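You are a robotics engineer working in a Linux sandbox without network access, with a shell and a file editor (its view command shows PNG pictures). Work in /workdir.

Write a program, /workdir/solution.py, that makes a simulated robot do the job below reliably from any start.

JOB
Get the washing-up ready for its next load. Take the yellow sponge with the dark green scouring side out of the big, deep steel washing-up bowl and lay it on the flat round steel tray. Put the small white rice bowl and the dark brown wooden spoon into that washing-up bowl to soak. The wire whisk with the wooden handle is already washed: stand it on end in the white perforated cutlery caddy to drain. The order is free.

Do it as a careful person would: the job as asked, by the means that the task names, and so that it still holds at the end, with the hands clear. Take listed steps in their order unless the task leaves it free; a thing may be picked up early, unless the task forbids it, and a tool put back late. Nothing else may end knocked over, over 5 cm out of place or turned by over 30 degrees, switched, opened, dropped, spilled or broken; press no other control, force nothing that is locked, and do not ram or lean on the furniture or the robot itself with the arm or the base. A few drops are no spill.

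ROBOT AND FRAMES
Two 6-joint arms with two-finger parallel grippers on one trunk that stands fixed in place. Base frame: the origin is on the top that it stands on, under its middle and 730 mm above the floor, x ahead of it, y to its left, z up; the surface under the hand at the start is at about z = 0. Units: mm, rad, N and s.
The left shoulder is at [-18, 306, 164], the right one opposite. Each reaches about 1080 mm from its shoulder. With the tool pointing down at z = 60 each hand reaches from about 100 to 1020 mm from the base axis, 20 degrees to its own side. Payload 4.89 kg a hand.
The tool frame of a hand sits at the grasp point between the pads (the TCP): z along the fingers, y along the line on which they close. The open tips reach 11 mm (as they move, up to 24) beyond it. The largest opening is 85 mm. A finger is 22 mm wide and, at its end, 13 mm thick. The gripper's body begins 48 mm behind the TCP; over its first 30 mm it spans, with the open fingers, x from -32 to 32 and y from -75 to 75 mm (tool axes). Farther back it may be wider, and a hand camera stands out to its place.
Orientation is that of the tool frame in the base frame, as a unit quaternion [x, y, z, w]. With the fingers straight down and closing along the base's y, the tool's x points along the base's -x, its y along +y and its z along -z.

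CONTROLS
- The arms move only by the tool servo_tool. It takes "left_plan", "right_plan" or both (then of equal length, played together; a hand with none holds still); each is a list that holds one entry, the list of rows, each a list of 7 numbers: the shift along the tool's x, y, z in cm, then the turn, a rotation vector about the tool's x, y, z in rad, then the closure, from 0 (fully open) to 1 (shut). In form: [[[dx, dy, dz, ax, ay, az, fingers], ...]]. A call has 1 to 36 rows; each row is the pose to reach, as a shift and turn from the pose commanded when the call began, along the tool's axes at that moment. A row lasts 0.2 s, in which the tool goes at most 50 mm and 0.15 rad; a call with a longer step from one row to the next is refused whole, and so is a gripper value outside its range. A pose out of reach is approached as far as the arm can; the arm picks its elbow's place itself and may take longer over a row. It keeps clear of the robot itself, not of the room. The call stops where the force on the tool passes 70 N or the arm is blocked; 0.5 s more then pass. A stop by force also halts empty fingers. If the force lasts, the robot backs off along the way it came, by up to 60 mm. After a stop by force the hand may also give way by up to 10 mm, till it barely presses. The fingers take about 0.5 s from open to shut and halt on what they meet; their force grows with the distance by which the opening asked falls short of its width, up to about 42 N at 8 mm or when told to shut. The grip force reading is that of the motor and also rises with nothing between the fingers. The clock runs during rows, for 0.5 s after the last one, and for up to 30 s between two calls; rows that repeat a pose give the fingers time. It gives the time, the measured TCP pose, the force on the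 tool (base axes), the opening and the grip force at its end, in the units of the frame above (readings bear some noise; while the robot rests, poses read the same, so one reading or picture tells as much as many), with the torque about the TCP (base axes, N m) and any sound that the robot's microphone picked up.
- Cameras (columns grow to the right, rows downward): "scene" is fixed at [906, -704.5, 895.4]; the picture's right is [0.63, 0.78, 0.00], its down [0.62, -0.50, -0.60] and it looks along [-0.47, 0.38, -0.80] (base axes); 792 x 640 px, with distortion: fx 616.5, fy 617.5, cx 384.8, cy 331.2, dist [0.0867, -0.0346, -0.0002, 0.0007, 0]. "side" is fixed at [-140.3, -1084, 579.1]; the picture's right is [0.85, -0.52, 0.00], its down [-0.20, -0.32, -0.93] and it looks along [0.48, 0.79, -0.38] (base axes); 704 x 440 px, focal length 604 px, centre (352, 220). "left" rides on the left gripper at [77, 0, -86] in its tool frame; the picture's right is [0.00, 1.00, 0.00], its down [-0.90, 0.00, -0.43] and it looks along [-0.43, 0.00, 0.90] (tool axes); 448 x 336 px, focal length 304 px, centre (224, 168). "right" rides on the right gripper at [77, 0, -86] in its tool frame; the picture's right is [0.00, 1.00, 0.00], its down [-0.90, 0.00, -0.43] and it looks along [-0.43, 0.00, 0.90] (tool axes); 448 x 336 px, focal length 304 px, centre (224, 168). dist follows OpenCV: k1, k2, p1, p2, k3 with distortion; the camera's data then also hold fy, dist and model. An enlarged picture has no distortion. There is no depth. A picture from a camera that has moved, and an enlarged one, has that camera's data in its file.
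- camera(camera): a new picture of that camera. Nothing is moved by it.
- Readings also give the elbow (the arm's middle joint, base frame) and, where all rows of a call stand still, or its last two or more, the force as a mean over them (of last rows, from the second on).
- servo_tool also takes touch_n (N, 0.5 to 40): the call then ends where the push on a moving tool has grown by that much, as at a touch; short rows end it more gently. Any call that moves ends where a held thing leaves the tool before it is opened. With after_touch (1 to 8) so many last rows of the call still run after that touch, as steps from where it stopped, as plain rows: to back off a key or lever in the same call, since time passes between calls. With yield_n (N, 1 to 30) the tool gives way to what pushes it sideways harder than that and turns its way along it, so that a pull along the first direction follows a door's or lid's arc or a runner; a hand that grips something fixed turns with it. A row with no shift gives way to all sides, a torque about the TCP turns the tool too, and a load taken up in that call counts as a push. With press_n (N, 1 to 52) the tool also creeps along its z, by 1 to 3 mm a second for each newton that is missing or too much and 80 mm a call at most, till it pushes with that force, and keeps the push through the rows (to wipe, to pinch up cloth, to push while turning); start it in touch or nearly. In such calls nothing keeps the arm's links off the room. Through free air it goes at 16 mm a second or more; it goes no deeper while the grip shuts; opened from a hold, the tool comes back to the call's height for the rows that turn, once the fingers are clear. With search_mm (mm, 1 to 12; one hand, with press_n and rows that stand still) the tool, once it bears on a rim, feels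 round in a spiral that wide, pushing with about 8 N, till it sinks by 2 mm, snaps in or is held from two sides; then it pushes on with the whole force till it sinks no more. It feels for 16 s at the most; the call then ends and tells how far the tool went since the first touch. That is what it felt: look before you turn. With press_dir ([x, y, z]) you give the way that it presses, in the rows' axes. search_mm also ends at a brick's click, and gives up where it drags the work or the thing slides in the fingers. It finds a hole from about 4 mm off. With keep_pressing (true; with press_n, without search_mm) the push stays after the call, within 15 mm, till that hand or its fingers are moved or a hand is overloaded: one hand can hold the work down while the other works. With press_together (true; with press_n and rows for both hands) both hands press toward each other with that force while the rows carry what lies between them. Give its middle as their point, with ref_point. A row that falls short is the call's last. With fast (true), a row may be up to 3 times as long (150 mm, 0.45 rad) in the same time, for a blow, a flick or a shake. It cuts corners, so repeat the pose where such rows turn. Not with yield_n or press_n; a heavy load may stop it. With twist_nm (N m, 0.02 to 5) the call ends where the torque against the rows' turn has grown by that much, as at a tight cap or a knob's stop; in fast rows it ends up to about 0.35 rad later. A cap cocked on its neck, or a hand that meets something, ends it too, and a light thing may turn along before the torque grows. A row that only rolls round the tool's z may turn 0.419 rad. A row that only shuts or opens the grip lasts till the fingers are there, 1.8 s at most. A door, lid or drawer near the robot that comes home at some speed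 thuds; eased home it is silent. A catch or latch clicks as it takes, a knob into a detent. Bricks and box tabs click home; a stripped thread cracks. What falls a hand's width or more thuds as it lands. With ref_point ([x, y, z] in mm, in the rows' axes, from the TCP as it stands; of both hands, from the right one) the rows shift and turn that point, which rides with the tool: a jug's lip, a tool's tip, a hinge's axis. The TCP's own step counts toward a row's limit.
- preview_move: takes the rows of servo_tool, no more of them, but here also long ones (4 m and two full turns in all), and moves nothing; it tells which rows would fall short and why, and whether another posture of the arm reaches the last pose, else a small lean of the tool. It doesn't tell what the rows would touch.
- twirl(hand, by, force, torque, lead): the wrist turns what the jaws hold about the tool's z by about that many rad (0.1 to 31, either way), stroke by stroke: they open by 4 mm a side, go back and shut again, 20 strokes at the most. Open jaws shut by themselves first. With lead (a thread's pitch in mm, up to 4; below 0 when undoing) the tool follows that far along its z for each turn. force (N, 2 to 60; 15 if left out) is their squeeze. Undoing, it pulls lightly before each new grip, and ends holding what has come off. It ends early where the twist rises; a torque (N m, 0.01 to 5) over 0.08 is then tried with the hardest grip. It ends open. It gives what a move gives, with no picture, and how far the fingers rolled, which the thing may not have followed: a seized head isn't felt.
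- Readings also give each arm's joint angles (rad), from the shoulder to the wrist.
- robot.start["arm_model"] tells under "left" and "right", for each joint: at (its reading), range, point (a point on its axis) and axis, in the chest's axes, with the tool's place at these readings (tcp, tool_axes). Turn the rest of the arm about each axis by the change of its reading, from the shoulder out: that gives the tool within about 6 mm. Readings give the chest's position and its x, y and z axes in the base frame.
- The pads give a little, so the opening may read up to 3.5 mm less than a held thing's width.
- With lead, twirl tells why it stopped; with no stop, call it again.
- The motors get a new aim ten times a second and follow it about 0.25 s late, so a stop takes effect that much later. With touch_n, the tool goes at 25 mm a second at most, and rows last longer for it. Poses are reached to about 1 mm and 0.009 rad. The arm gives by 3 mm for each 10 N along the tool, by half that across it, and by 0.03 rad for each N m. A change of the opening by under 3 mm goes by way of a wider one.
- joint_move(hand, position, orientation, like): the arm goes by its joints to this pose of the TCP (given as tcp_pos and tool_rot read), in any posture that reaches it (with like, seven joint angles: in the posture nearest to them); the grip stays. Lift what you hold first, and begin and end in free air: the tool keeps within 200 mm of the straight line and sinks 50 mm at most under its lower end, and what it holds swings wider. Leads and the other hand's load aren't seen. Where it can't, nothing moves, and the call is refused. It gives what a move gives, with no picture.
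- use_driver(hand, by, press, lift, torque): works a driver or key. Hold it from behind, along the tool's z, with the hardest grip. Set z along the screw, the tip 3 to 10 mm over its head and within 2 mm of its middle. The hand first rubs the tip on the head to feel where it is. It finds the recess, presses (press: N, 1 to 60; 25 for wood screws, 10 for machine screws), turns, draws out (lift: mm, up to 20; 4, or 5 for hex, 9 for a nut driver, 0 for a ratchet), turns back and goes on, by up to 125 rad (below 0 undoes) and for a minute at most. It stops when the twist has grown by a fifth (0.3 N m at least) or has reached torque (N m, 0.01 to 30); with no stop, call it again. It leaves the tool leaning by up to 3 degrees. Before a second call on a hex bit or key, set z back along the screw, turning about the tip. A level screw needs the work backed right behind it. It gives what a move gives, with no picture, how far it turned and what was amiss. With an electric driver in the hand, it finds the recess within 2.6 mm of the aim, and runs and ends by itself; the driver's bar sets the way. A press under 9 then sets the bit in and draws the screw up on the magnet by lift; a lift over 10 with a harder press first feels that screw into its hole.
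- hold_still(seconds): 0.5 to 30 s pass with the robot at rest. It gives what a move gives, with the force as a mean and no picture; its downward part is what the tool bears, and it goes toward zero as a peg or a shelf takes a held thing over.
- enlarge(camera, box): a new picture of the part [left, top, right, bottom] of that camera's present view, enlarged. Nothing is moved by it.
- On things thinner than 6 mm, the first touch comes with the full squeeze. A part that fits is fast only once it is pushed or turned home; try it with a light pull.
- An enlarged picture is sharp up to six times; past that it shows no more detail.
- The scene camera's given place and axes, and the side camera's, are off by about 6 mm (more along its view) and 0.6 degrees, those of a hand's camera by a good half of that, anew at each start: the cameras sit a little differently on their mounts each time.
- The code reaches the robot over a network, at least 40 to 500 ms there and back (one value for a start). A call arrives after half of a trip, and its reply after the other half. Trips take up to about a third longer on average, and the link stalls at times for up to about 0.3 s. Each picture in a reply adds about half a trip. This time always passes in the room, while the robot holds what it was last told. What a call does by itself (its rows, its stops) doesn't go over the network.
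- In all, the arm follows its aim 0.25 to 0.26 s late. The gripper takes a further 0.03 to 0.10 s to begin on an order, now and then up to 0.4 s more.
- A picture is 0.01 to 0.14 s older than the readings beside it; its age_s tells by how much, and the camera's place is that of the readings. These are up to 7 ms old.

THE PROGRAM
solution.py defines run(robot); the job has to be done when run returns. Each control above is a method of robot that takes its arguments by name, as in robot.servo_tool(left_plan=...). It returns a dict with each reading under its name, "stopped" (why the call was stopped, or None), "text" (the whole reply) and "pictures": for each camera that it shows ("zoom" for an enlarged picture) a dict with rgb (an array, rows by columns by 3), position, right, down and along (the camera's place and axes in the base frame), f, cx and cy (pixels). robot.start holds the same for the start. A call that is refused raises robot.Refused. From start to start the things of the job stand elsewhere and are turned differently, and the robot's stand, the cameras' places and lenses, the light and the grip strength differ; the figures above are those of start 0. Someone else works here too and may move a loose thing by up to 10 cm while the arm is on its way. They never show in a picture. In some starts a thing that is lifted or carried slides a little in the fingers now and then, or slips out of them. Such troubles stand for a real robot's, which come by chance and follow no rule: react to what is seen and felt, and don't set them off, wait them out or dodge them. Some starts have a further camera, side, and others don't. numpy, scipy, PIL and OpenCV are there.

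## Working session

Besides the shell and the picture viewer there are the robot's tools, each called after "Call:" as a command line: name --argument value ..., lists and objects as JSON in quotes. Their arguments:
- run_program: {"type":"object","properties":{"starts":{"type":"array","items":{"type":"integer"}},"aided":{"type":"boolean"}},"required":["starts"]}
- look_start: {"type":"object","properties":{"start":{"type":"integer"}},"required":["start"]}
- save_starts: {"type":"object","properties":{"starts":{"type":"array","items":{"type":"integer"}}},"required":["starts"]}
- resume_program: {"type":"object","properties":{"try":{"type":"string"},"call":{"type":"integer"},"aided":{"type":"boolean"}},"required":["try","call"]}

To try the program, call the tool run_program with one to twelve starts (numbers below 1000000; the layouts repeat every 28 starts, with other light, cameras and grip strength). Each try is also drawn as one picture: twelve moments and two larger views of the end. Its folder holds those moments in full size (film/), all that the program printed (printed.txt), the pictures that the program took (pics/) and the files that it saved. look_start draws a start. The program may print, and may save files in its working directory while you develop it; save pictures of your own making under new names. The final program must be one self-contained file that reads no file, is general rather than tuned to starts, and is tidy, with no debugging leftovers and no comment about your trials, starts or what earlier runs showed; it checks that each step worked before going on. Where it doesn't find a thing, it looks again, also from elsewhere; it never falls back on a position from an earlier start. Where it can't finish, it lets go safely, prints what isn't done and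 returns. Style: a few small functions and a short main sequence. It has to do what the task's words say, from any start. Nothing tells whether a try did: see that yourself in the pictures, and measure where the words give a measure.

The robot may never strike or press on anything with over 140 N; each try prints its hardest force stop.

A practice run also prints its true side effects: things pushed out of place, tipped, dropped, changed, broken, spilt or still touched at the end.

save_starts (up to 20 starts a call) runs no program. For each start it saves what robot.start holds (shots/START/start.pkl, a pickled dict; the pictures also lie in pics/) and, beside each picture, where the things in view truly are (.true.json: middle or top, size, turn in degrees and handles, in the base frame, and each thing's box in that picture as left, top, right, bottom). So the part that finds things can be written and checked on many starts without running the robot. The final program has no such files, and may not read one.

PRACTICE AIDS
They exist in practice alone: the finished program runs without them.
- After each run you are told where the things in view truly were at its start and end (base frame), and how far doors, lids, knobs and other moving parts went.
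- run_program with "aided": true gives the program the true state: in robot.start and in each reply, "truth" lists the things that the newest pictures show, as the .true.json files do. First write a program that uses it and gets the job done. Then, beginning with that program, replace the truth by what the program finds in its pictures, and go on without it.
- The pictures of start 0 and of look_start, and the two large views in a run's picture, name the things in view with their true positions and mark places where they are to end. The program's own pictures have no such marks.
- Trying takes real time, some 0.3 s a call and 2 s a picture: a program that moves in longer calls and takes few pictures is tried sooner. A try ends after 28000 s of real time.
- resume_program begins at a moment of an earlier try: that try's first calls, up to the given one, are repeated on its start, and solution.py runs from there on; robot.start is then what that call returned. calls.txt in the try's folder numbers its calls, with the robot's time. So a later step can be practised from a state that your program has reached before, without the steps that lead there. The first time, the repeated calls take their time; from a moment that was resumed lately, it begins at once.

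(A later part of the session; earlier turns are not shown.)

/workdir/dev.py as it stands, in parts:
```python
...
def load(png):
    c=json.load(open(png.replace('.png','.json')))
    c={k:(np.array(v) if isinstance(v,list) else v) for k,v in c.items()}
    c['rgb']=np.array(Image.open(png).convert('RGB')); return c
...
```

Call:
run_program --starts '[1012,1013,1014,1015,1016,1017,1018,1019,1020,1021,1022,1023]'

```text
start 1012: the program ran to its end; ended at 293 s after 99 calls; force stops 0; side effects: none; picture: runs/042_start1012/film.png
truly, at the start (base frame, mm): scouring sponge middle [645.0, -471.0, 41.0]; round steel tray top [605.0, -99.0, 3.0], turned -1.0 degrees; rice bowl middle [76.0, -248.0, 31.0], turned 82.0 degrees; steel washing bowl top [595.0, -477.0, 3.0], turned -90.0 degrees; wooden eating spoon middle [199.0, -315.0, 4.0], turned 92.0 degrees; wire egg whisk middle [358.0, -190.0, 9.0], turned -82.0 degrees; cutlery caddy top [294.0, -438.0, 2.0], turned 123.0 degrees; lid middle [595.0, 305.0, 282.0], turned 90.0 degrees; cutlery caddy middle [291.0, -434.0, 54.0], turned 122.0 degrees; plastic cup middle [400.0, -700.0, 56.0], turned -90.0 degrees; measuring jug middle [500.0, 170.0, 73.0], turned 60.0 degrees; steel washing bowl middle [595.0, -457.0, 69.0], turned -90.0 degrees
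truly, at the end (base frame, mm): scouring sponge middle [617.0, -99.0, 24.0]; round steel tray top [605.0, -99.0, 3.0], turned -1.0 degrees; rice bowl middle [609.0, -455.0, 35.0], turned 153.0 degrees; steel washing bowl top [595.0, -477.0, 3.0], turned -90.0 degrees; wooden eating spoon middle [567.0, -459.0, 8.0], turned 71.0 degrees; wire egg whisk middle [285.0, -440.0, 92.0], turned 174.0 degrees; cutlery caddy top [294.0, -438.0, 2.0], turned 123.0 degrees; spray bottle trigger middle [198.0, 492.0, 225.0], turned to -0.0 degrees (shut 0.0, open 20.0); cutlery caddy middle [291.0, -434.0, 54.0], turned 122.0 degrees; spray bottle middle [230.0, 510.0, 135.0], turned 30.0 degrees; steel washing bowl middle [595.0, -457.0, 69.0], turned -90.0 degrees; plastic cup middle [400.0, -700.0, 56.0], turned -90.0 degrees; lid middle [595.0, 305.0, 282.0], turned 90.0 degrees
truly, parts that move: spray bottle trigger turns from 0 (shut) to 20 (open) degrees: -0 at the start, -0 to -0 on the way, -0 at the end
All done.

start 1013: the program ran to its end; ended at 339 s after 128 calls; force stops 0; side effects: none; picture: runs/042_start1013/film.png
truly, at the start (base frame, mm): scouring sponge middle [645.0, -421.0, 41.0]; round steel tray top [585.0, -100.0, 3.0], turned -90.0 degrees; rice bowl middle [40.0, -192.0, 31.0], turned 89.0 degrees; steel washing bowl top [595.0, -427.0, 3.0], turned -90.0 degrees; wooden eating spoon middle [244.0, -141.0, 4.0], turned 112.0 degrees; wire egg whisk middle [404.0, -67.0, 9.0], turned 88.0 degrees; lid middle [595.0, 355.0, 282.0], turned 90.0 degrees; measuring jug middle [500.0, 220.0, 73.0], turned 60.0 degrees; plastic cup middle [400.0, -650.0, 56.0], turned -90.0 degrees; round steel tray middle [585.0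, -100.0, 20.0], turned -90.0 degrees; steel washing bowl middle [595.0, -407.0, 69.0], turned -90.0 degrees; cutlery caddy middle [286.0, -355.0, 54.0], turned 180.0 degrees
truly, at the end (base frame, mm): scouring sponge middle [599.0, -100.0, 24.0]; round steel tray top [585.0, -100.0, 3.0], turned -90.0 degrees; rice bowl middle [610.0, -412.0, 35.0], turned -101.0 degrees; steel washing bowl top [595.0, -427.0, 3.0], turned -90.0 degrees; wooden eating spoon middle [566.0, -418.0, 8.0], turned 105.0 degrees; wire egg whisk middle [289.0, -365.0, 92.0], turned -103.0 degrees; spray bottle trigger middle [198.0, 542.0, 225.0], turned to -0.0 degrees (shut 0.0, open 20.0); cutlery caddy middle [286.0, -355.0, 54.0], turned 180.0 degrees; lid middle [595.0, 355.0, 282.0], turned 90.0 degrees; spray bottle middle [230.0, 560.0, 135.0], turned 30.0 degrees; steel washing bowl middle [595.0, -407.0, 69.0], turned -90.0 degrees
truly, parts that move: spray bottle trigger turns from 0 (shut) to 20 (open) degrees: -0 at the start, -0 to -0 on the way, -0 at the end
whisk: the whisk has moved
All done.

start 1014: the program ran to its end; ended at 272 s after 101 calls; force stops 0; side effects: none; picture: runs/042_start1014/film.png
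truly, at the start (base frame, mm): scouring sponge middle [645.0, -521.0, 41.0]; round steel tray top [585.0, -200.0, 3.0], turned -90.0 degrees; rice bowl middle [132.0, -210.0, 31.0], turned 57.0 degrees; steel washing bowl top [595.0, -527.0, 3.0], turned -90.0 degrees; wooden eating spoon middle [300.0, -230.0, 4.0], turned -90.0 degrees; wire egg whisk middle [388.0, -246.0, 9.0], turned -90.0 degrees; cutlery caddy top [248.0, -518.0, 2.0], turned -9.0 degrees; cutlery caddy middle [253.0, -519.0, 54.0], turned -10.0 degrees; steel washing bowl middle [595.0, -507.0, 69.0], turned -90.0 degrees; measuring jug middle [500.0, 120.0, 73.0], turned 60.0 degrees; plastic cup middle [400.0, -750.0, 56.0], turned -90.0 degrees; olive oil bottle middle [595.0, 255.0, 144.0], turned 90.0 degrees
truly, at the end (base frame, mm): scouring sponge middle [595.0, -202.0, 24.0]; round steel tray top [585.0, -200.0, 3.0], turned -90.0 degrees; rice bowl middle [605.0, -517.0, 35.0], turned 137.0 degrees; steel washing bowl top [595.0, -527.0, 3.0], turned -90.0 degrees; wooden eating spoon middle [582.0, -482.0, 8.0], turned -150.0 degrees; wire egg whisk middle [243.0, -526.0, 92.0], turned -83.0 degrees; cutlery caddy top [248.0, -518.0, 2.0], turned -9.0 degrees; cutlery caddy middle [253.0, -519.0, 54.0], turned -10.0 degrees; plastic cup middle [400.0, -750.0, 56.0], turned -90.0 degrees; steel washing bowl middle [595.0, -507.0, 69.0], turned -90.0 degrees
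All done.

start 1015: the program ran to its end; ended at 331 s after 118 calls; force stops 0; side effects: none; picture: runs/042_start1015/film.png
truly, at the start (base frame, mm): scouring sponge middle [645.0, -421.0, 41.0]; round steel tray top [585.0, -100.0, 3.0], turned -90.0 degrees; rice bowl middle [19.0, -241.0, 31.0], turned 88.0 degrees; steel washing bowl top [595.0, -427.0, 3.0], turned -90.0 degrees; wooden eating spoon middle [322.0, -226.0, 4.0], turned 148.0 degrees; wire egg whisk middle [163.0, -89.0, 9.0], turned -90.0 degrees; plastic cup middle [400.0, -650.0, 56.0], turned -90.0 degrees; chopping board middle [515.0, -893.0, 160.0], turned 0.0 degrees; chopping board middle [525.0, -893.0, 160.0], turned 0.0 degrees; steel washing bowl middle [595.0, -407.0, 69.0], turned -90.0 degrees
truly, at the end (base frame, mm): scouring sponge middle [597.0, -103.0, 24.0]; round steel tray top [585.0, -100.0, 3.0], turned -90.0 degrees; rice bowl middle [608.0, -396.0, 35.0], turned -127.0 degrees; steel washing bowl top [595.0, -427.0, 3.0], turned -90.0 degrees; wooden eating spoon middle [574.0, -425.0, 8.0], turned 120.0 degrees; wire egg whisk middle [248.0, -396.0, 92.0], turned 114.0 degrees; cutlery caddy top [256.0, -389.0, 2.0], turned 45.0 degrees; cutlery caddy middle [259.0, -386.0, 54.0], turned 44.0 degrees; plastic cup middle [400.0, -650.0, 56.0], turned -90.0 degrees; steel washing bowl middle [595.0, -407.0, 69.0], turned -90.0 degrees
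All done.

start 1016: the program ran to its end; ended at 307 s after 116 calls; force stops 0; side effects: none; picture: runs/042_start1016/film.png
truly, at the start (base frame, mm): scouring sponge middle [645.0, -421.0, 41.0]; round steel tray top [712.0, -62.0, 3.0], turned 84.0 degrees; rice bowl middle [130.0, -239.0, 31.0], turned 119.0 degrees; steel washing bowl top [595.0, -427.0, 3.0], turned -90.0 degrees; wooden eating spoon middle [349.0, -57.0, 4.0], turned -89.0 degrees; wire egg whisk middle [476.0, -43.0, 9.0], turned -117.0 degrees; cutlery caddy top [343.0, -236.0, 2.0], turned -111.0 degrees; round steel tray middle [712.0, -62.0, 20.0], turned 84.0 degrees; plastic cup middle [400.0, -650.0, 56.0], turned -90.0 degrees; steel washing bowl middle [595.0, -407.0, 69.0], turned -90.0 degrees; measuring jug middle [500.0, 220.0, 73.0], turned 60.0 degrees; cutlery caddy middle [341.0, -241.0, 54.0], turned -112.0 degrees
truly, at the end (base frame, mm): scouring sponge middle [724.0, -69.0, 24.0]; round steel tray top [712.0, -62.0, 3.0], turned 84.0 degrees; rice bowl middle [592.0, -421.0, 35.0], turned 138.0 degrees; steel washing bowl top [595.0, -427.0, 3.0], turned -90.0 degrees; wooden eating spoon middle [599.0, -380.0, 8.0], turned 180.0 degrees; wire egg whisk middle [336.0, -248.0, 92.0], turned -57.0 degrees; cutlery caddy top [343.0, -236.0, 2.0], turned -111.0 degrees; spray bottle trigger middle [198.0, 542.0, 225.0], turned to -0.0 degrees (shut 0.0, open 20.0); cutlery caddy middle [341.0, -241.0, 54.0], turned -112.0 degrees; spray bottle middle [230.0, 560.0, 135.0], turned 30.0 degrees; steel washing bowl middle [595.0, -407.0, 69.0], turned -90.0 degrees
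truly, parts that move: spray bottle trigger turns from 0 (shut) to 20 (open) degrees: -0 at the start, -0 to -0 on the way, -0 at the end
All done.

start 1017: the program ran to its end; ended at 305 s after 117 calls; force stops 0; side effects: none; picture: runs/042_start1017/film.png
truly, at the start (base frame, mm): scouring sponge middle [645.0, -421.0, 41.0]; round steel tray top [585.0, -100.0, 3.0], turned -90.0 degrees; rice bowl middle [144.0, -167.0, 31.0], turned -39.0 degrees; steel washing bowl top [595.0, -427.0, 3.0], turned -90.0 degrees; wooden eating spoon middle [300.0, -130.0, 4.0], turned -90.0 degrees; wire egg whisk middle [289.0, 24.0, 9.0], turned 179.0 degrees; cutlery caddy top [288.0, -349.0, 2.0], turned 105.0 degrees; plastic cup middle [400.0, -650.0, 56.0], turned -90.0 degrees; chopping board middle [515.0, -893.0, 160.0], turned 0.0 degrees; chopping board middle [525.0, -893.0, 160.0], turned 0.0 degrees; steel washing bowl middle [595.0, -407.0, 69.0], turned -90.0 degrees; measuring jug middle [500.0, 220.0, 73.0], turned 60.0 degrees; round steel tray middle [585.0, -100.0, 20.0], turned -90.0 degrees; board stand middle [538.0, -888.0, 39.0], turned -90.0 degrees
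truly, at the end (base frame, mm): scouring sponge middle [600.0, -103.0, 24.0]; round steel tray top [583.0, -100.0, 3.0], turned -90.0 degrees; rice bowl middle [603.0, -431.0, 35.0], turned 45.0 degrees; steel washing bowl top [595.0, -427.0, 3.0], turned -90.0 degrees; wooden eating spoon middle [607.0, -391.0, 8.0], turned -166.0 degrees; wire egg whisk middle [289.0, -360.0, 92.0], turned 122.0 degrees; cutlery caddy top [288.0, -349.0, 2.0], turned 105.0 degrees; cutlery caddy middle [287.0, -344.0, 54.0], turned 104.0 degrees; steel washing bowl middle [595.0, -407.0, 69.0], turned -90.0 degrees
whisk: stopped in row 9 (right hand): the held thing left the tool; the commanded pose is now the measured one
All done.

start 1018: the program ran to its end; ended at 956 s after 297 calls; force stops 0; side effects: none; picture: runs/042_start1018/film.png
truly, at the start (base frame, mm): scouring sponge middle [645.0, -421.0, 41.0]; round steel tray top [585.0, -100.0, 3.0], turned -90.0 degrees; rice bowl middle [227.0, -324.0, 31.0], turned -178.0 degrees; steel washing bowl top [595.0, -427.0, 3.0], turned -90.0 degrees; wooden eating spoon middle [300.0, -130.0, 4.0], turned -90.0 degrees; wire egg whisk middle [395.0, -368.0, 9.0], turned -85.0 degrees; cutlery caddy top [308.0, -476.0, 2.0], turned 111.0 degrees; round steel tray middle [585.0, -100.0, 20.0], turned -90.0 degrees; plastic cup middle [400.0, -650.0, 56.0], turned -90.0 degrees; cutlery caddy middle [306.0, -471.0, 54.0], turned 110.0 degrees; chopping board middle [516.0, -893.0, 160.0], turned 0.0 degrees; chopping board middle [525.0, -893.0, 160.0], turned 0.0 degrees; steel washing bowl middle [595.0, -407.0, 69.0], turned -90.0 degrees; measuring jug middle [500.0, 220.0, 73.0],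 turned 60.0 degrees
truly, at the end (base frame, mm): scouring sponge middle [599.0, -101.0, 24.0]; round steel tray top [586.0, -101.0, 3.0], turned -90.0 degrees; rice bowl middle [593.0, -428.0, 35.0], turned 176.0 degrees; steel washing bowl top [595.0, -427.0, 3.0], turned -90.0 degrees; wooden eating spoon middle [499.0, -240.0, 40.0], turned -145.0 degrees; wire egg whisk middle [309.0, -473.0, 92.0], turned 151.0 degrees; cutlery caddy top [309.0, -478.0, 2.0], turned 111.0 degrees; spray bottle trigger middle [198.0, 542.0, 225.0], turned to -0.0 degrees (shut 0.0, open 20.0); jar lid middle [-21.0, -863.0, 173.0], turned 50.0 degrees; lid middle [595.0, 355.0, 282.0], turned 90.0 degrees; spray bottle middle [230.0, 560.0, 135.0], turned 30.0 degrees; storage jar middle [-21.0, -863.0, 93.0], turned 50.0 degrees
truly, parts that move: spray bottle trigger turns from 0 (shut) to 20 (open) degrees: -0 at the start, -0 to -0 on the way, -0 at the end
spoon: stopped in row 11 (right hand): the held thing left the tool; the commanded pose is now the measured one
spoon: stopped in row 24 (right hand): the force on the tool changed by as much as was asked; the commanded pose now lies on the row's line, as far along as the tool got
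spoon: the spoon is nowhere to be seen
bowl: the bowl has moved
spoon: the spoon is nowhere to be seen
spoon: the spoon is nowhere to be seen
Not done: spoon

start 1019: the program ran to its end; ended at 414 s after 142 calls; force stops 0; side effects: none; picture: runs/042_start1019/film.png
truly, at the start (base frame, mm): scouring sponge middle [595.0, -471.0, 41.0]; round steel tray top [535.0, -150.0, 3.0], turned -90.0 degrees; rice bowl middle [72.0, -158.0, 31.0], turned -113.0 degrees; steel washing bowl top [545.0, -477.0, 3.0], turned -90.0 degrees; wooden eating spoon middle [250.0, -180.0, 4.0], turned -90.0 degrees; wire egg whisk middle [298.0, -187.0, 9.0], turned -91.0 degrees; lid middle [545.0, 305.0, 282.0], turned 90.0 degrees; steel washing bowl middle [545.0, -457.0, 69.0], turned -90.0 degrees; measuring jug middle [450.0, 170.0, 73.0], turned 60.0 degrees; plastic cup middle [350.0, -700.0, 56.0], turned -90.0 degrees; cutlery caddy middle [304.0, -444.0, 54.0], turned 10.0 degrees; round steel tray middle [535.0, -150.0, 20.0], turned -90.0 degrees; olive oil bottle middle [545.0, 305.0, 144.0], turned 90.0 degrees
truly, at the end (base frame, mm): scouring sponge middle [550.0, -154.0, 24.0]; round steel tray top [535.0, -150.0, 3.0], turned -90.0 degrees; rice bowl middle [554.0, -473.0, 35.0], turned -46.0 degrees; steel washing bowl top [545.0, -477.0, 3.0], turned -90.0 degrees; wooden eating spoon middle [542.0, -431.0, 8.0], turned -165.0 degrees; wire egg whisk middle [298.0, -452.0, 92.0], turned -24.0 degrees; cutlery caddy middle [304.0, -444.0, 54.0], turned 10.0 degrees; spray bottle trigger middle [148.0, 492.0, 225.0], turned to -0.0 degrees (shut 0.0, open 20.0); steel washing bowl middle [545.0, -457.0, 69.0], turned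 -90.0 degrees; lid middle [545.0, 305.0, 282.0], turned 90.0 degrees; plastic cup middle [350.0, -700.0, 56.0], turned -90.0 degrees; spray bottle middle [180.0, 510.0, 135.0], turned 30.0 degrees
truly, parts that move: spray bottle trigger turns from 0 (shut) to 20 (open) degrees: -0 at the start, -0 to -0 on the way, -0 at the end
spoon: the fingers missed the spoon
bowl: stopped in row 10 (right hand): the held thing left the tool; the commanded pose is now the measured one
All done.

start 1020: the program ran to its end; ended at 401 s after 133 calls; force stops 0; side effects: none; picture: runs/042_start1020/film.png
truly, at the start (base frame, mm): scouring sponge middle [645.0, -421.0, 41.0]; round steel tray top [585.0, -100.0, 3.0], turned -90.0 degrees; rice bowl middle [-24.0, -172.0, 31.0], turned 45.0 degrees; steel washing bowl top [595.0, -427.0, 3.0], turned -90.0 degrees; wooden eating spoon middle [300.0, -130.0, 4.0], turned -90.0 degrees; wire egg whisk middle [403.0, -67.0, 9.0], turned -85.0 degrees; cutlery caddy top [335.0, -294.0, 2.0], turned 178.0 degrees; plastic cup middle [400.0, -650.0, 56.0], turned -90.0 degrees; steel washing bowl middle [595.0, -407.0, 69.0], turned -90.0 degrees; cutlery caddy middle [330.0, -294.0, 54.0], turned 177.0 degrees; round steel tray middle [585.0, -100.0, 20.0], turned -90.0 degrees; measuring jug middle [500.0, 220.0, 73.0], turned 60.0 degrees; lid middle [595.0, 355.0, 282.0], turned 90.0 degrees
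truly, at the end (base frame, mm): scouring sponge middle [597.0, -109.0, 24.0]; round steel tray top [585.0, -100.0, 3.0], turned -90.0 degrees; rice bowl middle [605.0, -416.0, 35.0], turned 10.0 degrees; steel washing bowl top [595.0, -427.0, 3.0], turned -90.0 degrees; wooden eating spoon middle [579.0, -384.0, 8.0], turned -135.0 degrees; wire egg whisk middle [335.0, -303.0, 92.0], turned -42.0 degrees; cutlery caddy top [335.0, -294.0, 2.0], turned 178.0 degrees; cutlery caddy middle [330.0, -294.0, 54.0], turned 177.0 degrees; lid middle [595.0, 355.0, 282.0], turned 90.0 degrees; spray bottle middle [230.0, 560.0, 135.0], turned 30.0 degrees; steel washing bowl middle [595.0, -407.0, 69.0], turned -90.0 degrees
spoon: stopped in row 6 (right hand): the held thing left the tool; the commanded pose is now the measured one
All done.

start 1021: the program ran to its end; ended at 356 s after 116 calls; force stops 0; side effects: none; picture: runs/042_start1021/film.png
truly, at the start (base frame, mm): scouring sponge middle [645.0, -421.0, 41.0]; round steel tray top [585.0, -100.0, 3.0], turned -90.0 degrees; rice bowl middle [159.0, -172.0, 31.0], turned 96.0 degrees; steel washing bowl top [595.0, -427.0, 3.0], turned -90.0 degrees; wooden eating spoon middle [140.0, -290.0, 4.0], turned -179.0 degrees; wire egg whisk middle [353.0, -60.0, 9.0], turned 47.0 degrees; cutlery caddy top [287.0, -493.0, 2.0], turned 87.0 degrees; cutlery caddy middle [287.0, -488.0, 54.0], turned 86.0 degrees; plastic cup middle [400.0, -650.0, 56.0], turned -90.0 degrees; measuring jug middle [500.0, 220.0, 73.0], turned 60.0 degrees; round steel tray middle [585.0, -100.0, 20.0], turned -90.0 degrees
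truly, at the end (base frame, mm): scouring sponge middle [596.0, -101.0, 24.0]; round steel tray top [585.0, -100.0, 3.0], turned -90.0 degrees; rice bowl middle [594.0, -421.0, 35.0], turned 148.0 degrees; steel washing bowl top [595.0, -427.0, 3.0], turned -90.0 degrees; wooden eating spoon middle [599.0, -378.0, 8.0], turned 180.0 degrees; wire egg whisk middle [280.0, -494.0, 92.0], turned 78.0 degrees; cutlery caddy middle [284.0, -483.0, 54.0], turned 90.0 degrees; plastic cup middle [400.0, -650.0, 56.0], turned -90.0 degrees; lid middle [595.0, 355.0, 282.0], turned 90.0 degrees; spray bottle middle [230.0, 560.0, 135.0], turned 30.0 degrees; steel washing bowl middle [595.0, -407.0, 69.0], turned -90.0 degrees
All done.

start 1022: the program ran to its end; ended at 317 s after 111 calls; force stops 0; side effects: none; picture: runs/042_start1022/film.png
truly, at the start (base frame, mm): scouring sponge middle [645.0, -521.0, 41.0]; round steel tray top [685.0, -160.0, 3.0], turned 5.0 degrees; rice bowl middle [98.0, -183.0, 31.0], turned 18.0 degrees; steel washing bowl top [595.0, -527.0, 3.0], turned -90.0 degrees; wooden eating spoon middle [308.0, -341.0, 4.0], turned 96.0 degrees; wire egg whisk middle [388.0, -246.0, 9.0], turned -90.0 degrees; cutlery caddy top [270.0, -570.0, 2.0], turned 29.0 degrees; lid middle [595.0, 255.0, 282.0], turned 90.0 degrees; steel washing bowl middle [595.0, -507.0, 69.0], turned -90.0 degrees; measuring jug middle [500.0, 120.0, 73.0], turned 60.0 degrees; plastic cup middle [400.0, -750.0, 56.0], turned -90.0 degrees; cutlery caddy middle [274.0, -568.0, 54.0], turned 28.0 degrees; round steel tray middle [685.0, -160.0, 20.0], turned 5.0 degrees; olive oil bottle middle [595.0, 255.0, 144.0], turned 90.0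 degrees; mug middle [780.0, 82.0, 48.0], turned -90.0 degrees
truly, at the end (base frame, mm): scouring sponge middle [698.0, -160.0, 24.0]; round steel tray top [681.0, -159.0, 3.0], turned 5.0 degrees; rice bowl middle [611.0, -534.0, 35.0], turned -177.0 degrees; steel washing bowl top [595.0, -527.0, 3.0], turned -90.0 degrees; wooden eating spoon middle [564.0, -511.0, 8.0], turned 70.0 degrees; wire egg whisk middle [260.0, -576.0, 92.0], turned 149.0 degrees; cutlery caddy top [270.0, -570.0, 2.0], turned 29.0 degrees; spray bottle trigger middle [198.0, 442.0, 225.0], turned to -0.0 degrees (shut 0.0, open 20.0); cutlery caddy middle [274.0, -568.0, 54.0], turned 28.0 degrees; plastic cup middle [400.0, -750.0, 56.0], turned -90.0 degrees; spray bottle middle [230.0, 460.0, 135.0], turned 30.0 degrees; steel washing bowl middle [595.0, -507.0, 69.0], turned -90.0 degrees; lid middle [595.0, 255.0, 282.0], turned 90.0 degrees
truly, parts that move: spray bottle trigger turns from 0 (shut) to 20 (open) degrees: -0 at the start, -0 to -0 on the way, -0 at the end
bowl: the fingers missed the bowl
All done.

start 1023: the program ran to its end; ended at 426 s after 145 calls; force stops 0; side effects: none; picture: runs/042_start1023/film.png
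truly, at the start (base frame, mm): scouring sponge middle [645.0, -471.0, 41.0]; round steel tray top [585.0, -150.0, 3.0], turned -90.0 degrees; rice bowl middle [159.0, -141.0, 31.0], turned -121.0 degrees; steel washing bowl top [595.0, -477.0, 3.0], turned -90.0 degrees; wooden eating spoon middle [313.0, -163.0, 4.0], turned 77.0 degrees; wire egg whisk middle [388.0, -196.0, 9.0], turned -90.0 degrees; cutlery caddy top [318.0, -353.0, 2.0], turned -91.0 degrees; steel washing bowl middle [595.0, -457.0, 69.0], turned -90.0 degrees; plastic cup middle [400.0, -700.0, 56.0], turned -90.0 degrees; cutlery caddy middle [318.0, -358.0, 54.0], turned -92.0 degrees; lid middle [595.0, 305.0, 282.0], turned 90.0 degrees; measuring jug middle [500.0, 170.0, 73.0], turned 60.0 degrees; round steel tray middle [585.0, -150.0, 20.0], turned -90.0 degrees
truly, at the end (base frame, mm): scouring sponge middle [598.0, -157.0, 24.0]; round steel tray top [582.0, -149.0, 3.0], turned -90.0 degrees; rice bowl middle [602.0, -470.0, 35.0], turned -47.0 degrees; steel washing bowl top [595.0, -477.0, 3.0], turned -90.0 degrees; wooden eating spoon middle [588.0, -433.0, 8.0], turned 15.0 degrees; wire egg whisk middle [315.0, -364.0, 92.0], turned -21.0 degrees; cutlery caddy top [318.0, -353.0, 2.0], turned -91.0 degrees; cutlery caddy middle [318.0, -358.0, 54.0], turned -92.0 degrees; spray bottle middle [230.0, 510.0, 135.0], turned 30.0 degrees; steel washing bowl middle [595.0, -457.0, 69.0], turned -90.0 degrees; lid middle [595.0, 305.0, 282.0], turned 90.0 degrees
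spoon: the fingers missed the spoon
All done.
```

```bash
cd /workdir; ls runs/042_start1018/pics | head -70 | tr '\n' ' '; sed -n '36,75p' runs/042_start1018/calls.txt | tr '\n' ';'; cat mont.py | head -20
```

```text
000_left.json 000_left.png 000_right.json 000_right.png 000_scene.json 000_scene.png 000_side.json 000_side.png 004_right.json 004_right.png 007_right.json 007_right.png 010_right.json 010_right.png 013_right.json 013_right.png 015_right.json 015_right.png 018_right.json 018_right.png 020_right.json 020_right.png 023_right.json 023_right.png 026_right.json 026_right.png 032_right.json 032_right.png 050_right.json 050_right.png 053_right.json 053_right.png 055_right.json 055_right.png 059_right.json 059_right.png 065_right.json 065_right.png 074_right.json 074_right.png 076_right.json 076_right.png 080_right.json 080_right.png 086_right.json 086_right.png 100_right.json 100_right.png 103_right.json 103_right.png 105_right.json 105_right.png 107_right.json 107_right.png 109_right.json 109_right.png 112_right.json 112_right.png 114_right.json 114_right.png 116_right.json 116_right.png 119_right.json 119_right.png 121_right.json 121_right.png 123_right.json 123_right.png 126_right.json 126_right.png 36 111.9 s camera;37 117.0 s servo_tool;38 117.4 s camera;39 122.8 s servo_tool;40 123.1 s camera;41 130.3 s servo_tool;42 135.7 s servo_tool;43 136.1 s camera;44 139.5 s servo_tool;45 142.6 s servo_tool;46 144.0 s servo_tool;47 145.7 s servo_tool;48 146.1 s camera;49 149.5 s servo_tool;50 152.4 s servo_tool;51 153.9 s servo_tool;52 155.6 s servo_tool;53 157.1 s servo_tool;54 160.7 s servo_tool;55 161.1 s camera;56 166.0 s servo_tool;57 166.4 s camera;58 199.4 s servo_tool;59 204.9 s servo_tool;60 205.3 s camera;61 208.6 s servo_tool;62 210.8 s servo_tool;63 212.1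 s servo_tool;64 213.8 s servo_tool;65 214.2 s camera;66 217.3 s servo_tool;67 220.0 s servo_tool;68 225.7 s servo_tool;69 227.2 s servo_tool;70 229.4 s servo_tool;71 232.2 s servo_tool;72 239.6 s servo_tool;73 242.7 s servo_tool;74 244.4 s servo_tool;75 247.3 s servo_tool;import sys
from PIL import Image, ImageDraw
def mont(files,out,cols=3,w=600,labels=None):
    ims=[Image.open(f).convert('RGB') if isinstance(f,str) else Image.fromarray(f) for f in files]
    ims=[im.resize((w,int(im.height*w/im.width)),Image.LANCZOS) for im in ims]
    h=max(im.height for im in ims); rows=(len(ims)+cols-1)//cols
    W=Image.new('RGB',(w*cols,h*rows))
    for i,im in enumerate(ims):
        lab=labels[i] if labels else (files[i][-28:] if isinstance(files[i],str) else str(i))
        ImageDraw.Draw(im).text((3,3),lab,fill=(255,0,255))
        W.paste(im,(w*(i%cols),h*(i//cols)))
    W.save(out,quality=88)
if __name__=='__main__':
    mont(sys.argv[4:],sys.argv[1],int(sys.argv[2]),int(sys.argv[3]))
```

View /workdir/runs/042_start1018/film.png

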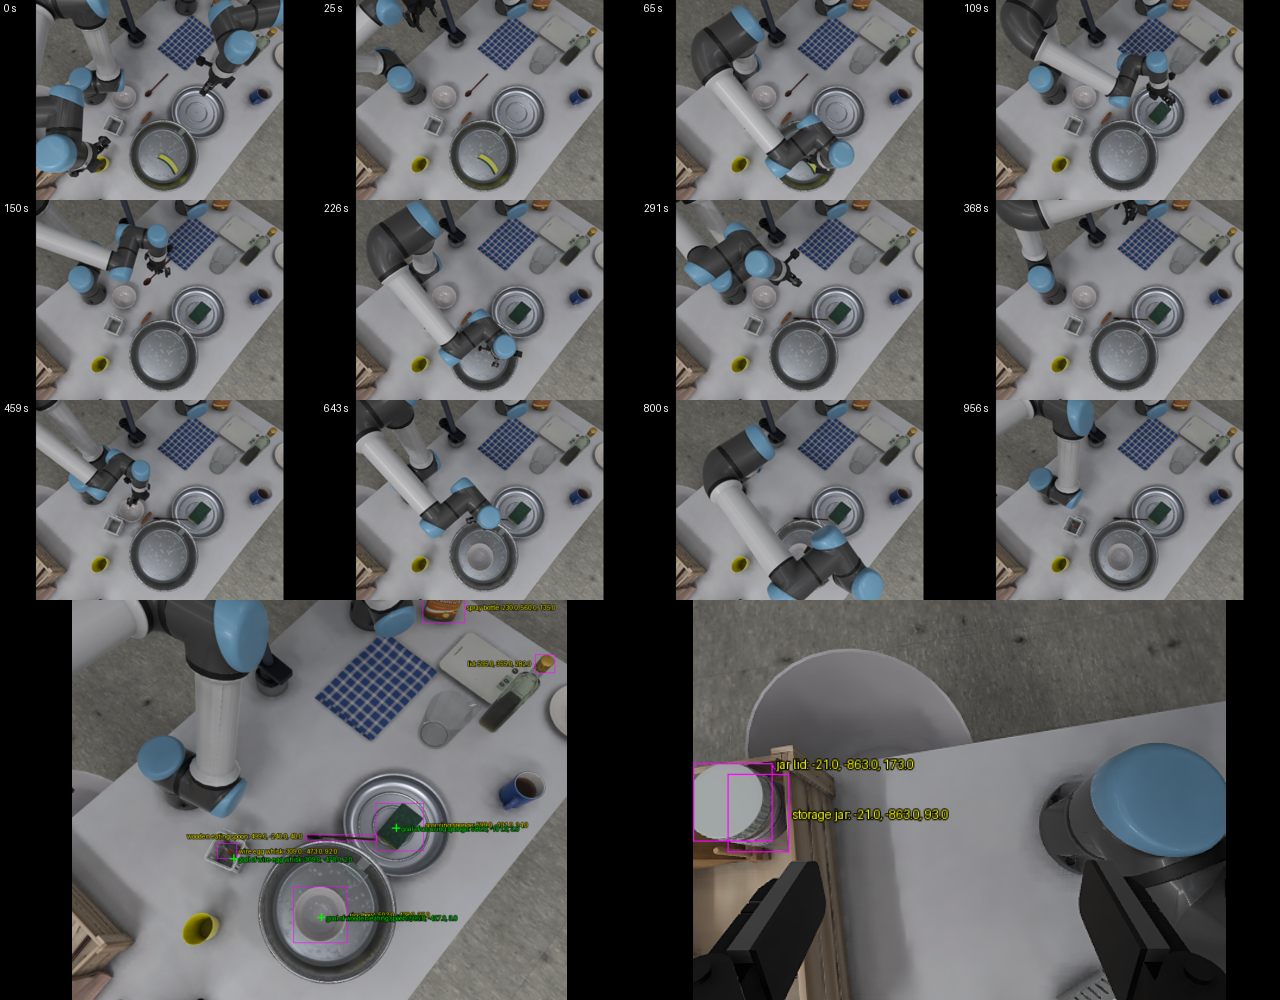

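```bash
cd /workdir; P=runs/042_start1018/pics; ls $P/*_right.png | sed -n '13,26p' | tr '\n' ' '; python3 mont.py /tmp/m.png 3 448 $(ls $P/*_right.png | sed -n '14,25p'); sed -n '75,84p' runs/042_start1018/calls.txt | tr '\n' ';'
```

```text
runs/042_start1018/pics/053_right.png runs/042_start1018/pics/055_right.png runs/042_start1018/pics/059_right.png runs/042_start1018/pics/065_right.png runs/042_start1018/pics/074_right.png runs/042_start1018/pics/076_right.png runs/042_start1018/pics/080_right.png runs/042_start1018/pics/086_right.png runs/042_start1018/pics/100_right.png runs/042_start1018/pics/103_right.png runs/042_start1018/pics/105_right.png runs/042_start1018/pics/107_right.png runs/042_start1018/pics/109_right.png runs/042_start1018/pics/112_right.png 75 247.3 s servo_tool;76 251.4 s servo_tool;77 251.8 s camera;78 258.8 s servo_tool;79 259.1 s camera;80 263.1 s servo_tool;81 263.5 s camera;82 267.1 s servo_tool;83 267.5 s camera;84 271.1 s servo_tool;
```

View /tmp/m.png

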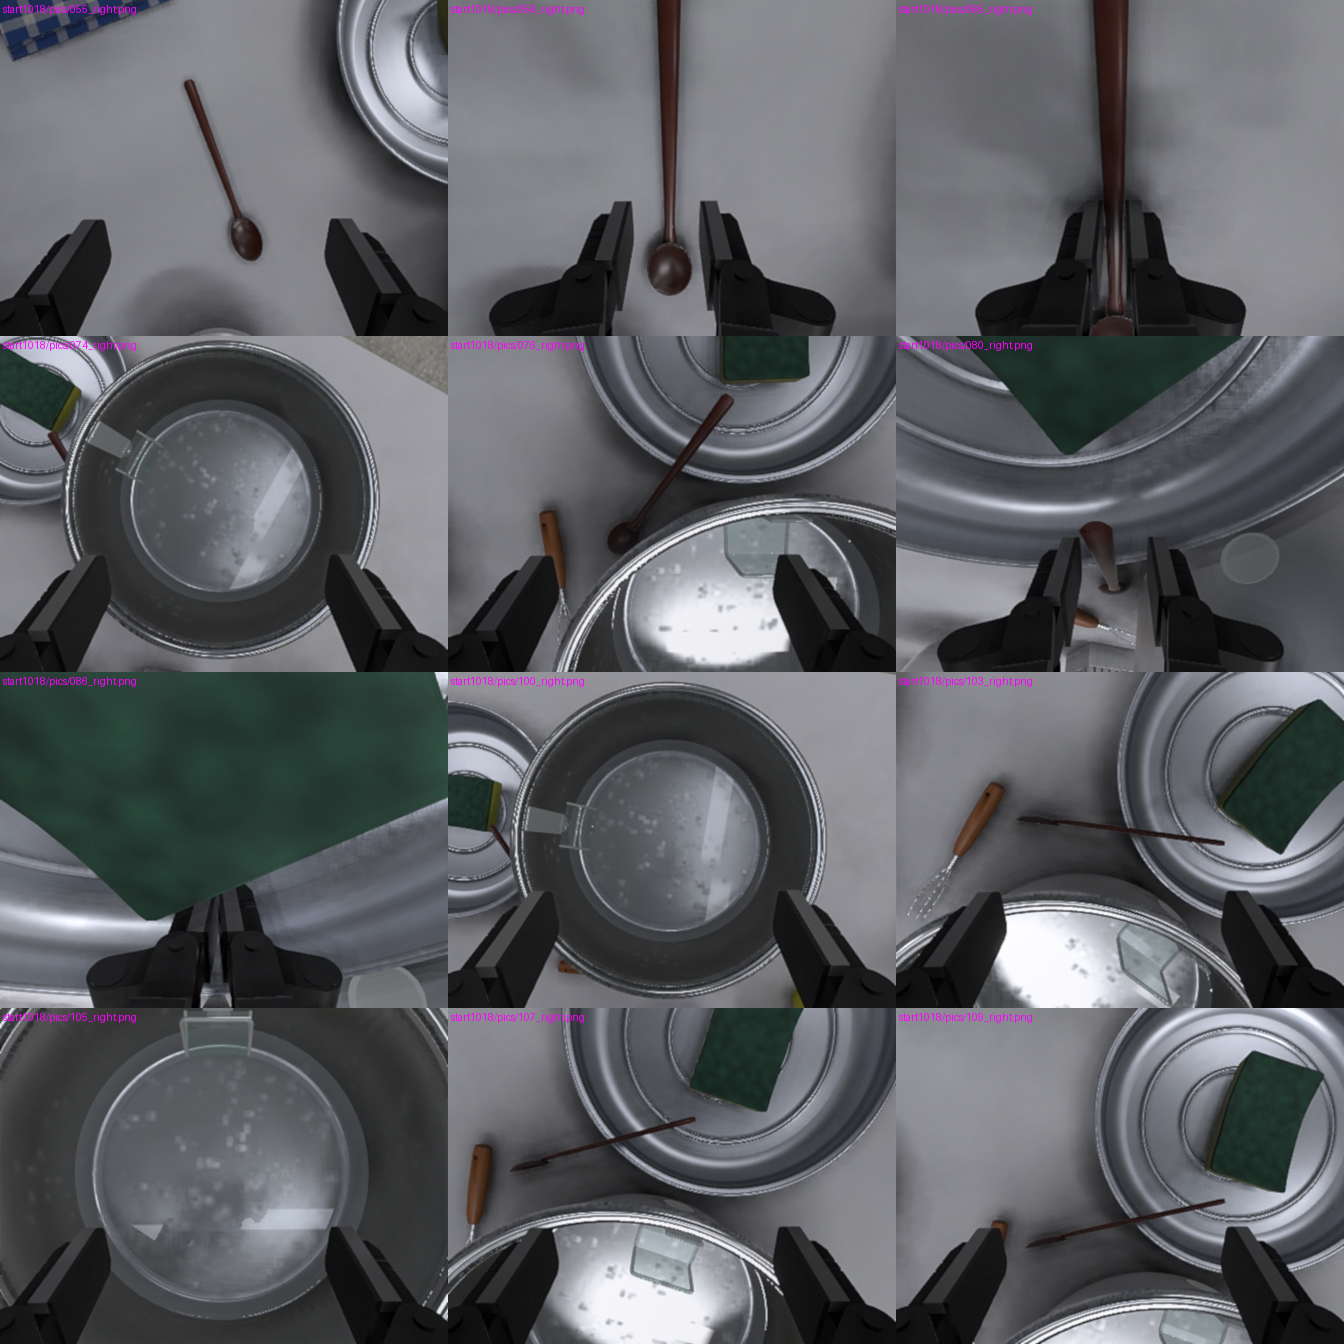

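```bash
cd /workdir; cat src/shim_drop.py; sed -n 1,53p src/shim_truth.py | cut -c1-200 | head -30; python3 - <<'E'
import json,glob
f=sorted(glob.glob('/workdir/shots/0/pics/*right*.true.json'))[0]
d=json.load(open(f)); print(type(d)); print(json.dumps(d)[:900])
E
```

```text
DROPPED=set(); _put0=Worker.put
def _put(self,place):
    if self.held in DROPPED: return _put0(self,place)
    DROPPED.add(self.held); load=load_of(self.held,self.grasp)
    way=Room(self.things,self.held).route(self.hand.pose,raised(place,load),self.grasp.gap,load)
    share=np.random.default_rng(int(abs(place[0,3])*1000)).uniform(0.1,0.8)
    self.hand.follow(way[:int(len(way)*share)+1]); log('** DROP',self.held,round(share,2),self.hand.read('tcp_pos'))
    self.hand.set_opening(self.grasp.gap+10)
    raise Retry('test drop')
Worker.put=_put


import os,sys,re,json
LOG=open('log.txt','w',buffering=1)
def log(*a): print(*a,file=LOG)
_play=Hand.play
def _logged(self,steps,**k):
    r=_play(self,steps,**k); log('  ',self.state['time'],len(steps),k or '',self.read('tcp_pos'),'F',self.read('contact_force'),'gap',self.read('finger_gap'),self.read('gripper_force'),(r or '')[:70],
Hand.play=_logged
NAMES={'sponge':'scouring sponge','spoon':'wooden eating spoon','bowl':'rice bowl','whisk':'wire egg whisk','basin':'steel washing bowl','tray':'round steel tray','caddy':'cutlery caddy'}
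def truth_things(tr):
    d={t['name']+('_top' if 'top' in t else ''):t for t in tr}; t={}
    def c(n): return np.array(d[n].get('centre',d[n].get('top')),float)
    if 'steel washing bowl' in d: t['basin']=shift(*c('steel washing bowl')[:2])
    elif 'steel washing bowl_top' in d: t['basin']=shift(*(c('steel washing bowl_top')[:2]+[0,20]))
    if 'round steel tray_top' in d: t['tray']=shift(*c('round steel tray_top')[:2])
    elif 'round steel tray' in d: t['tray']=shift(*c('round steel tray')[:2])
    if 'cutlery caddy_top' in d: t['caddy']=shift(*c('cutlery caddy_top')[:2])@turn(Z,d['cutlery caddy_top']['yaw'])
    elif 'cutlery caddy' in d: t['caddy']=shift(*c('cutlery caddy')[:2])@turn(Z,d['cutlery caddy']['yaw'])@shift(-5)
    if 'rice bowl' in d: t['bowl']=shift(*c('rice bowl')[:2],c('rice bowl')[2]-31)
    for k,n,L,z in (('spoon','wooden eating spoon',200,3),('whisk','wire egg whisk',178,8.5)):
        if n in d:
            a=np.radians(d[n]['yaw']);e=np.radians(d[n]['tilt']) if d[n]['tilt']>20 else 0;u=np.array([np.cos(a)*np.cos(e),np.sin(a)*np.cos(e),-np.sin(e)])
            t[k]=frame(np.r_[c(n)[:2],z+max(0,c(n)[2]-z-1)]-u*L/2,Z+1e-3*X,u)
    if 'scouring sponge' in d:
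        s=d['scouring sponge']; C=np.array(s['corners']); u=np.linalg.svd(C-C.mean(0))[2][0]*(1,1,0); u*=np.sign(u[0] or 1)
        t['sponge']=frame(c('scouring sponge')-Z,u,Z)
        if s['top_z']-s['centre'][2]<27: t['sponge']=t['sponge']@turn(X,90)
    return t,d
LAST={}; COUNT=[0]; RECORD=open('truth.jsonl','w',buffering=1)
<class 'dict'>
{"time_s": 0.0, "things": [{"name": "scouring sponge", "centre": [645.0, -521.0, 41.0], "corners": [[702.0, -541.0, 48.0], [703.0, -516.0, 20.0], [587.0, -516.0, 61.0], [587.0, -541.0, 33.0]], "top_z": 77.0, "box": [244, 168, 270, 237]}, {"name": "round steel tray", "top": [585.0, -200.0, 3.0], "size": [170.0, 170.0], "yaw": -90.0}, {"name": "rice bowl", "centre": [65.0, -146.0, 31.0], "size": [136.0, 133.0, 61.0], "yaw": -167.0, "tilt": 0, "foot_top_z": [0.0, 61.0]}, {"name": "steel washing bowl", "top": [595.0, -527.0, 3.0], "size": [170.0, 170.0], "yaw": -90.0}, {"name": "wooden eating spoon", "centre": [255.0, -431.0, 4.0], "size": [200.0, 29.0, 7.0], "yaw": 45.0, "tilt": 0, "foot_top_z": [0.0, 7.0], "box": [354, 0, 372, 5]}, {"name": "wire egg whisk", "centre": [388.0, -246.0, 9.0], "size": [178.0, 21.0, 18.0], "yaw": -90.0, "tilt": 0, "foot_top_z": [0.0, 18.0], "box": [379, 41, 448
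```

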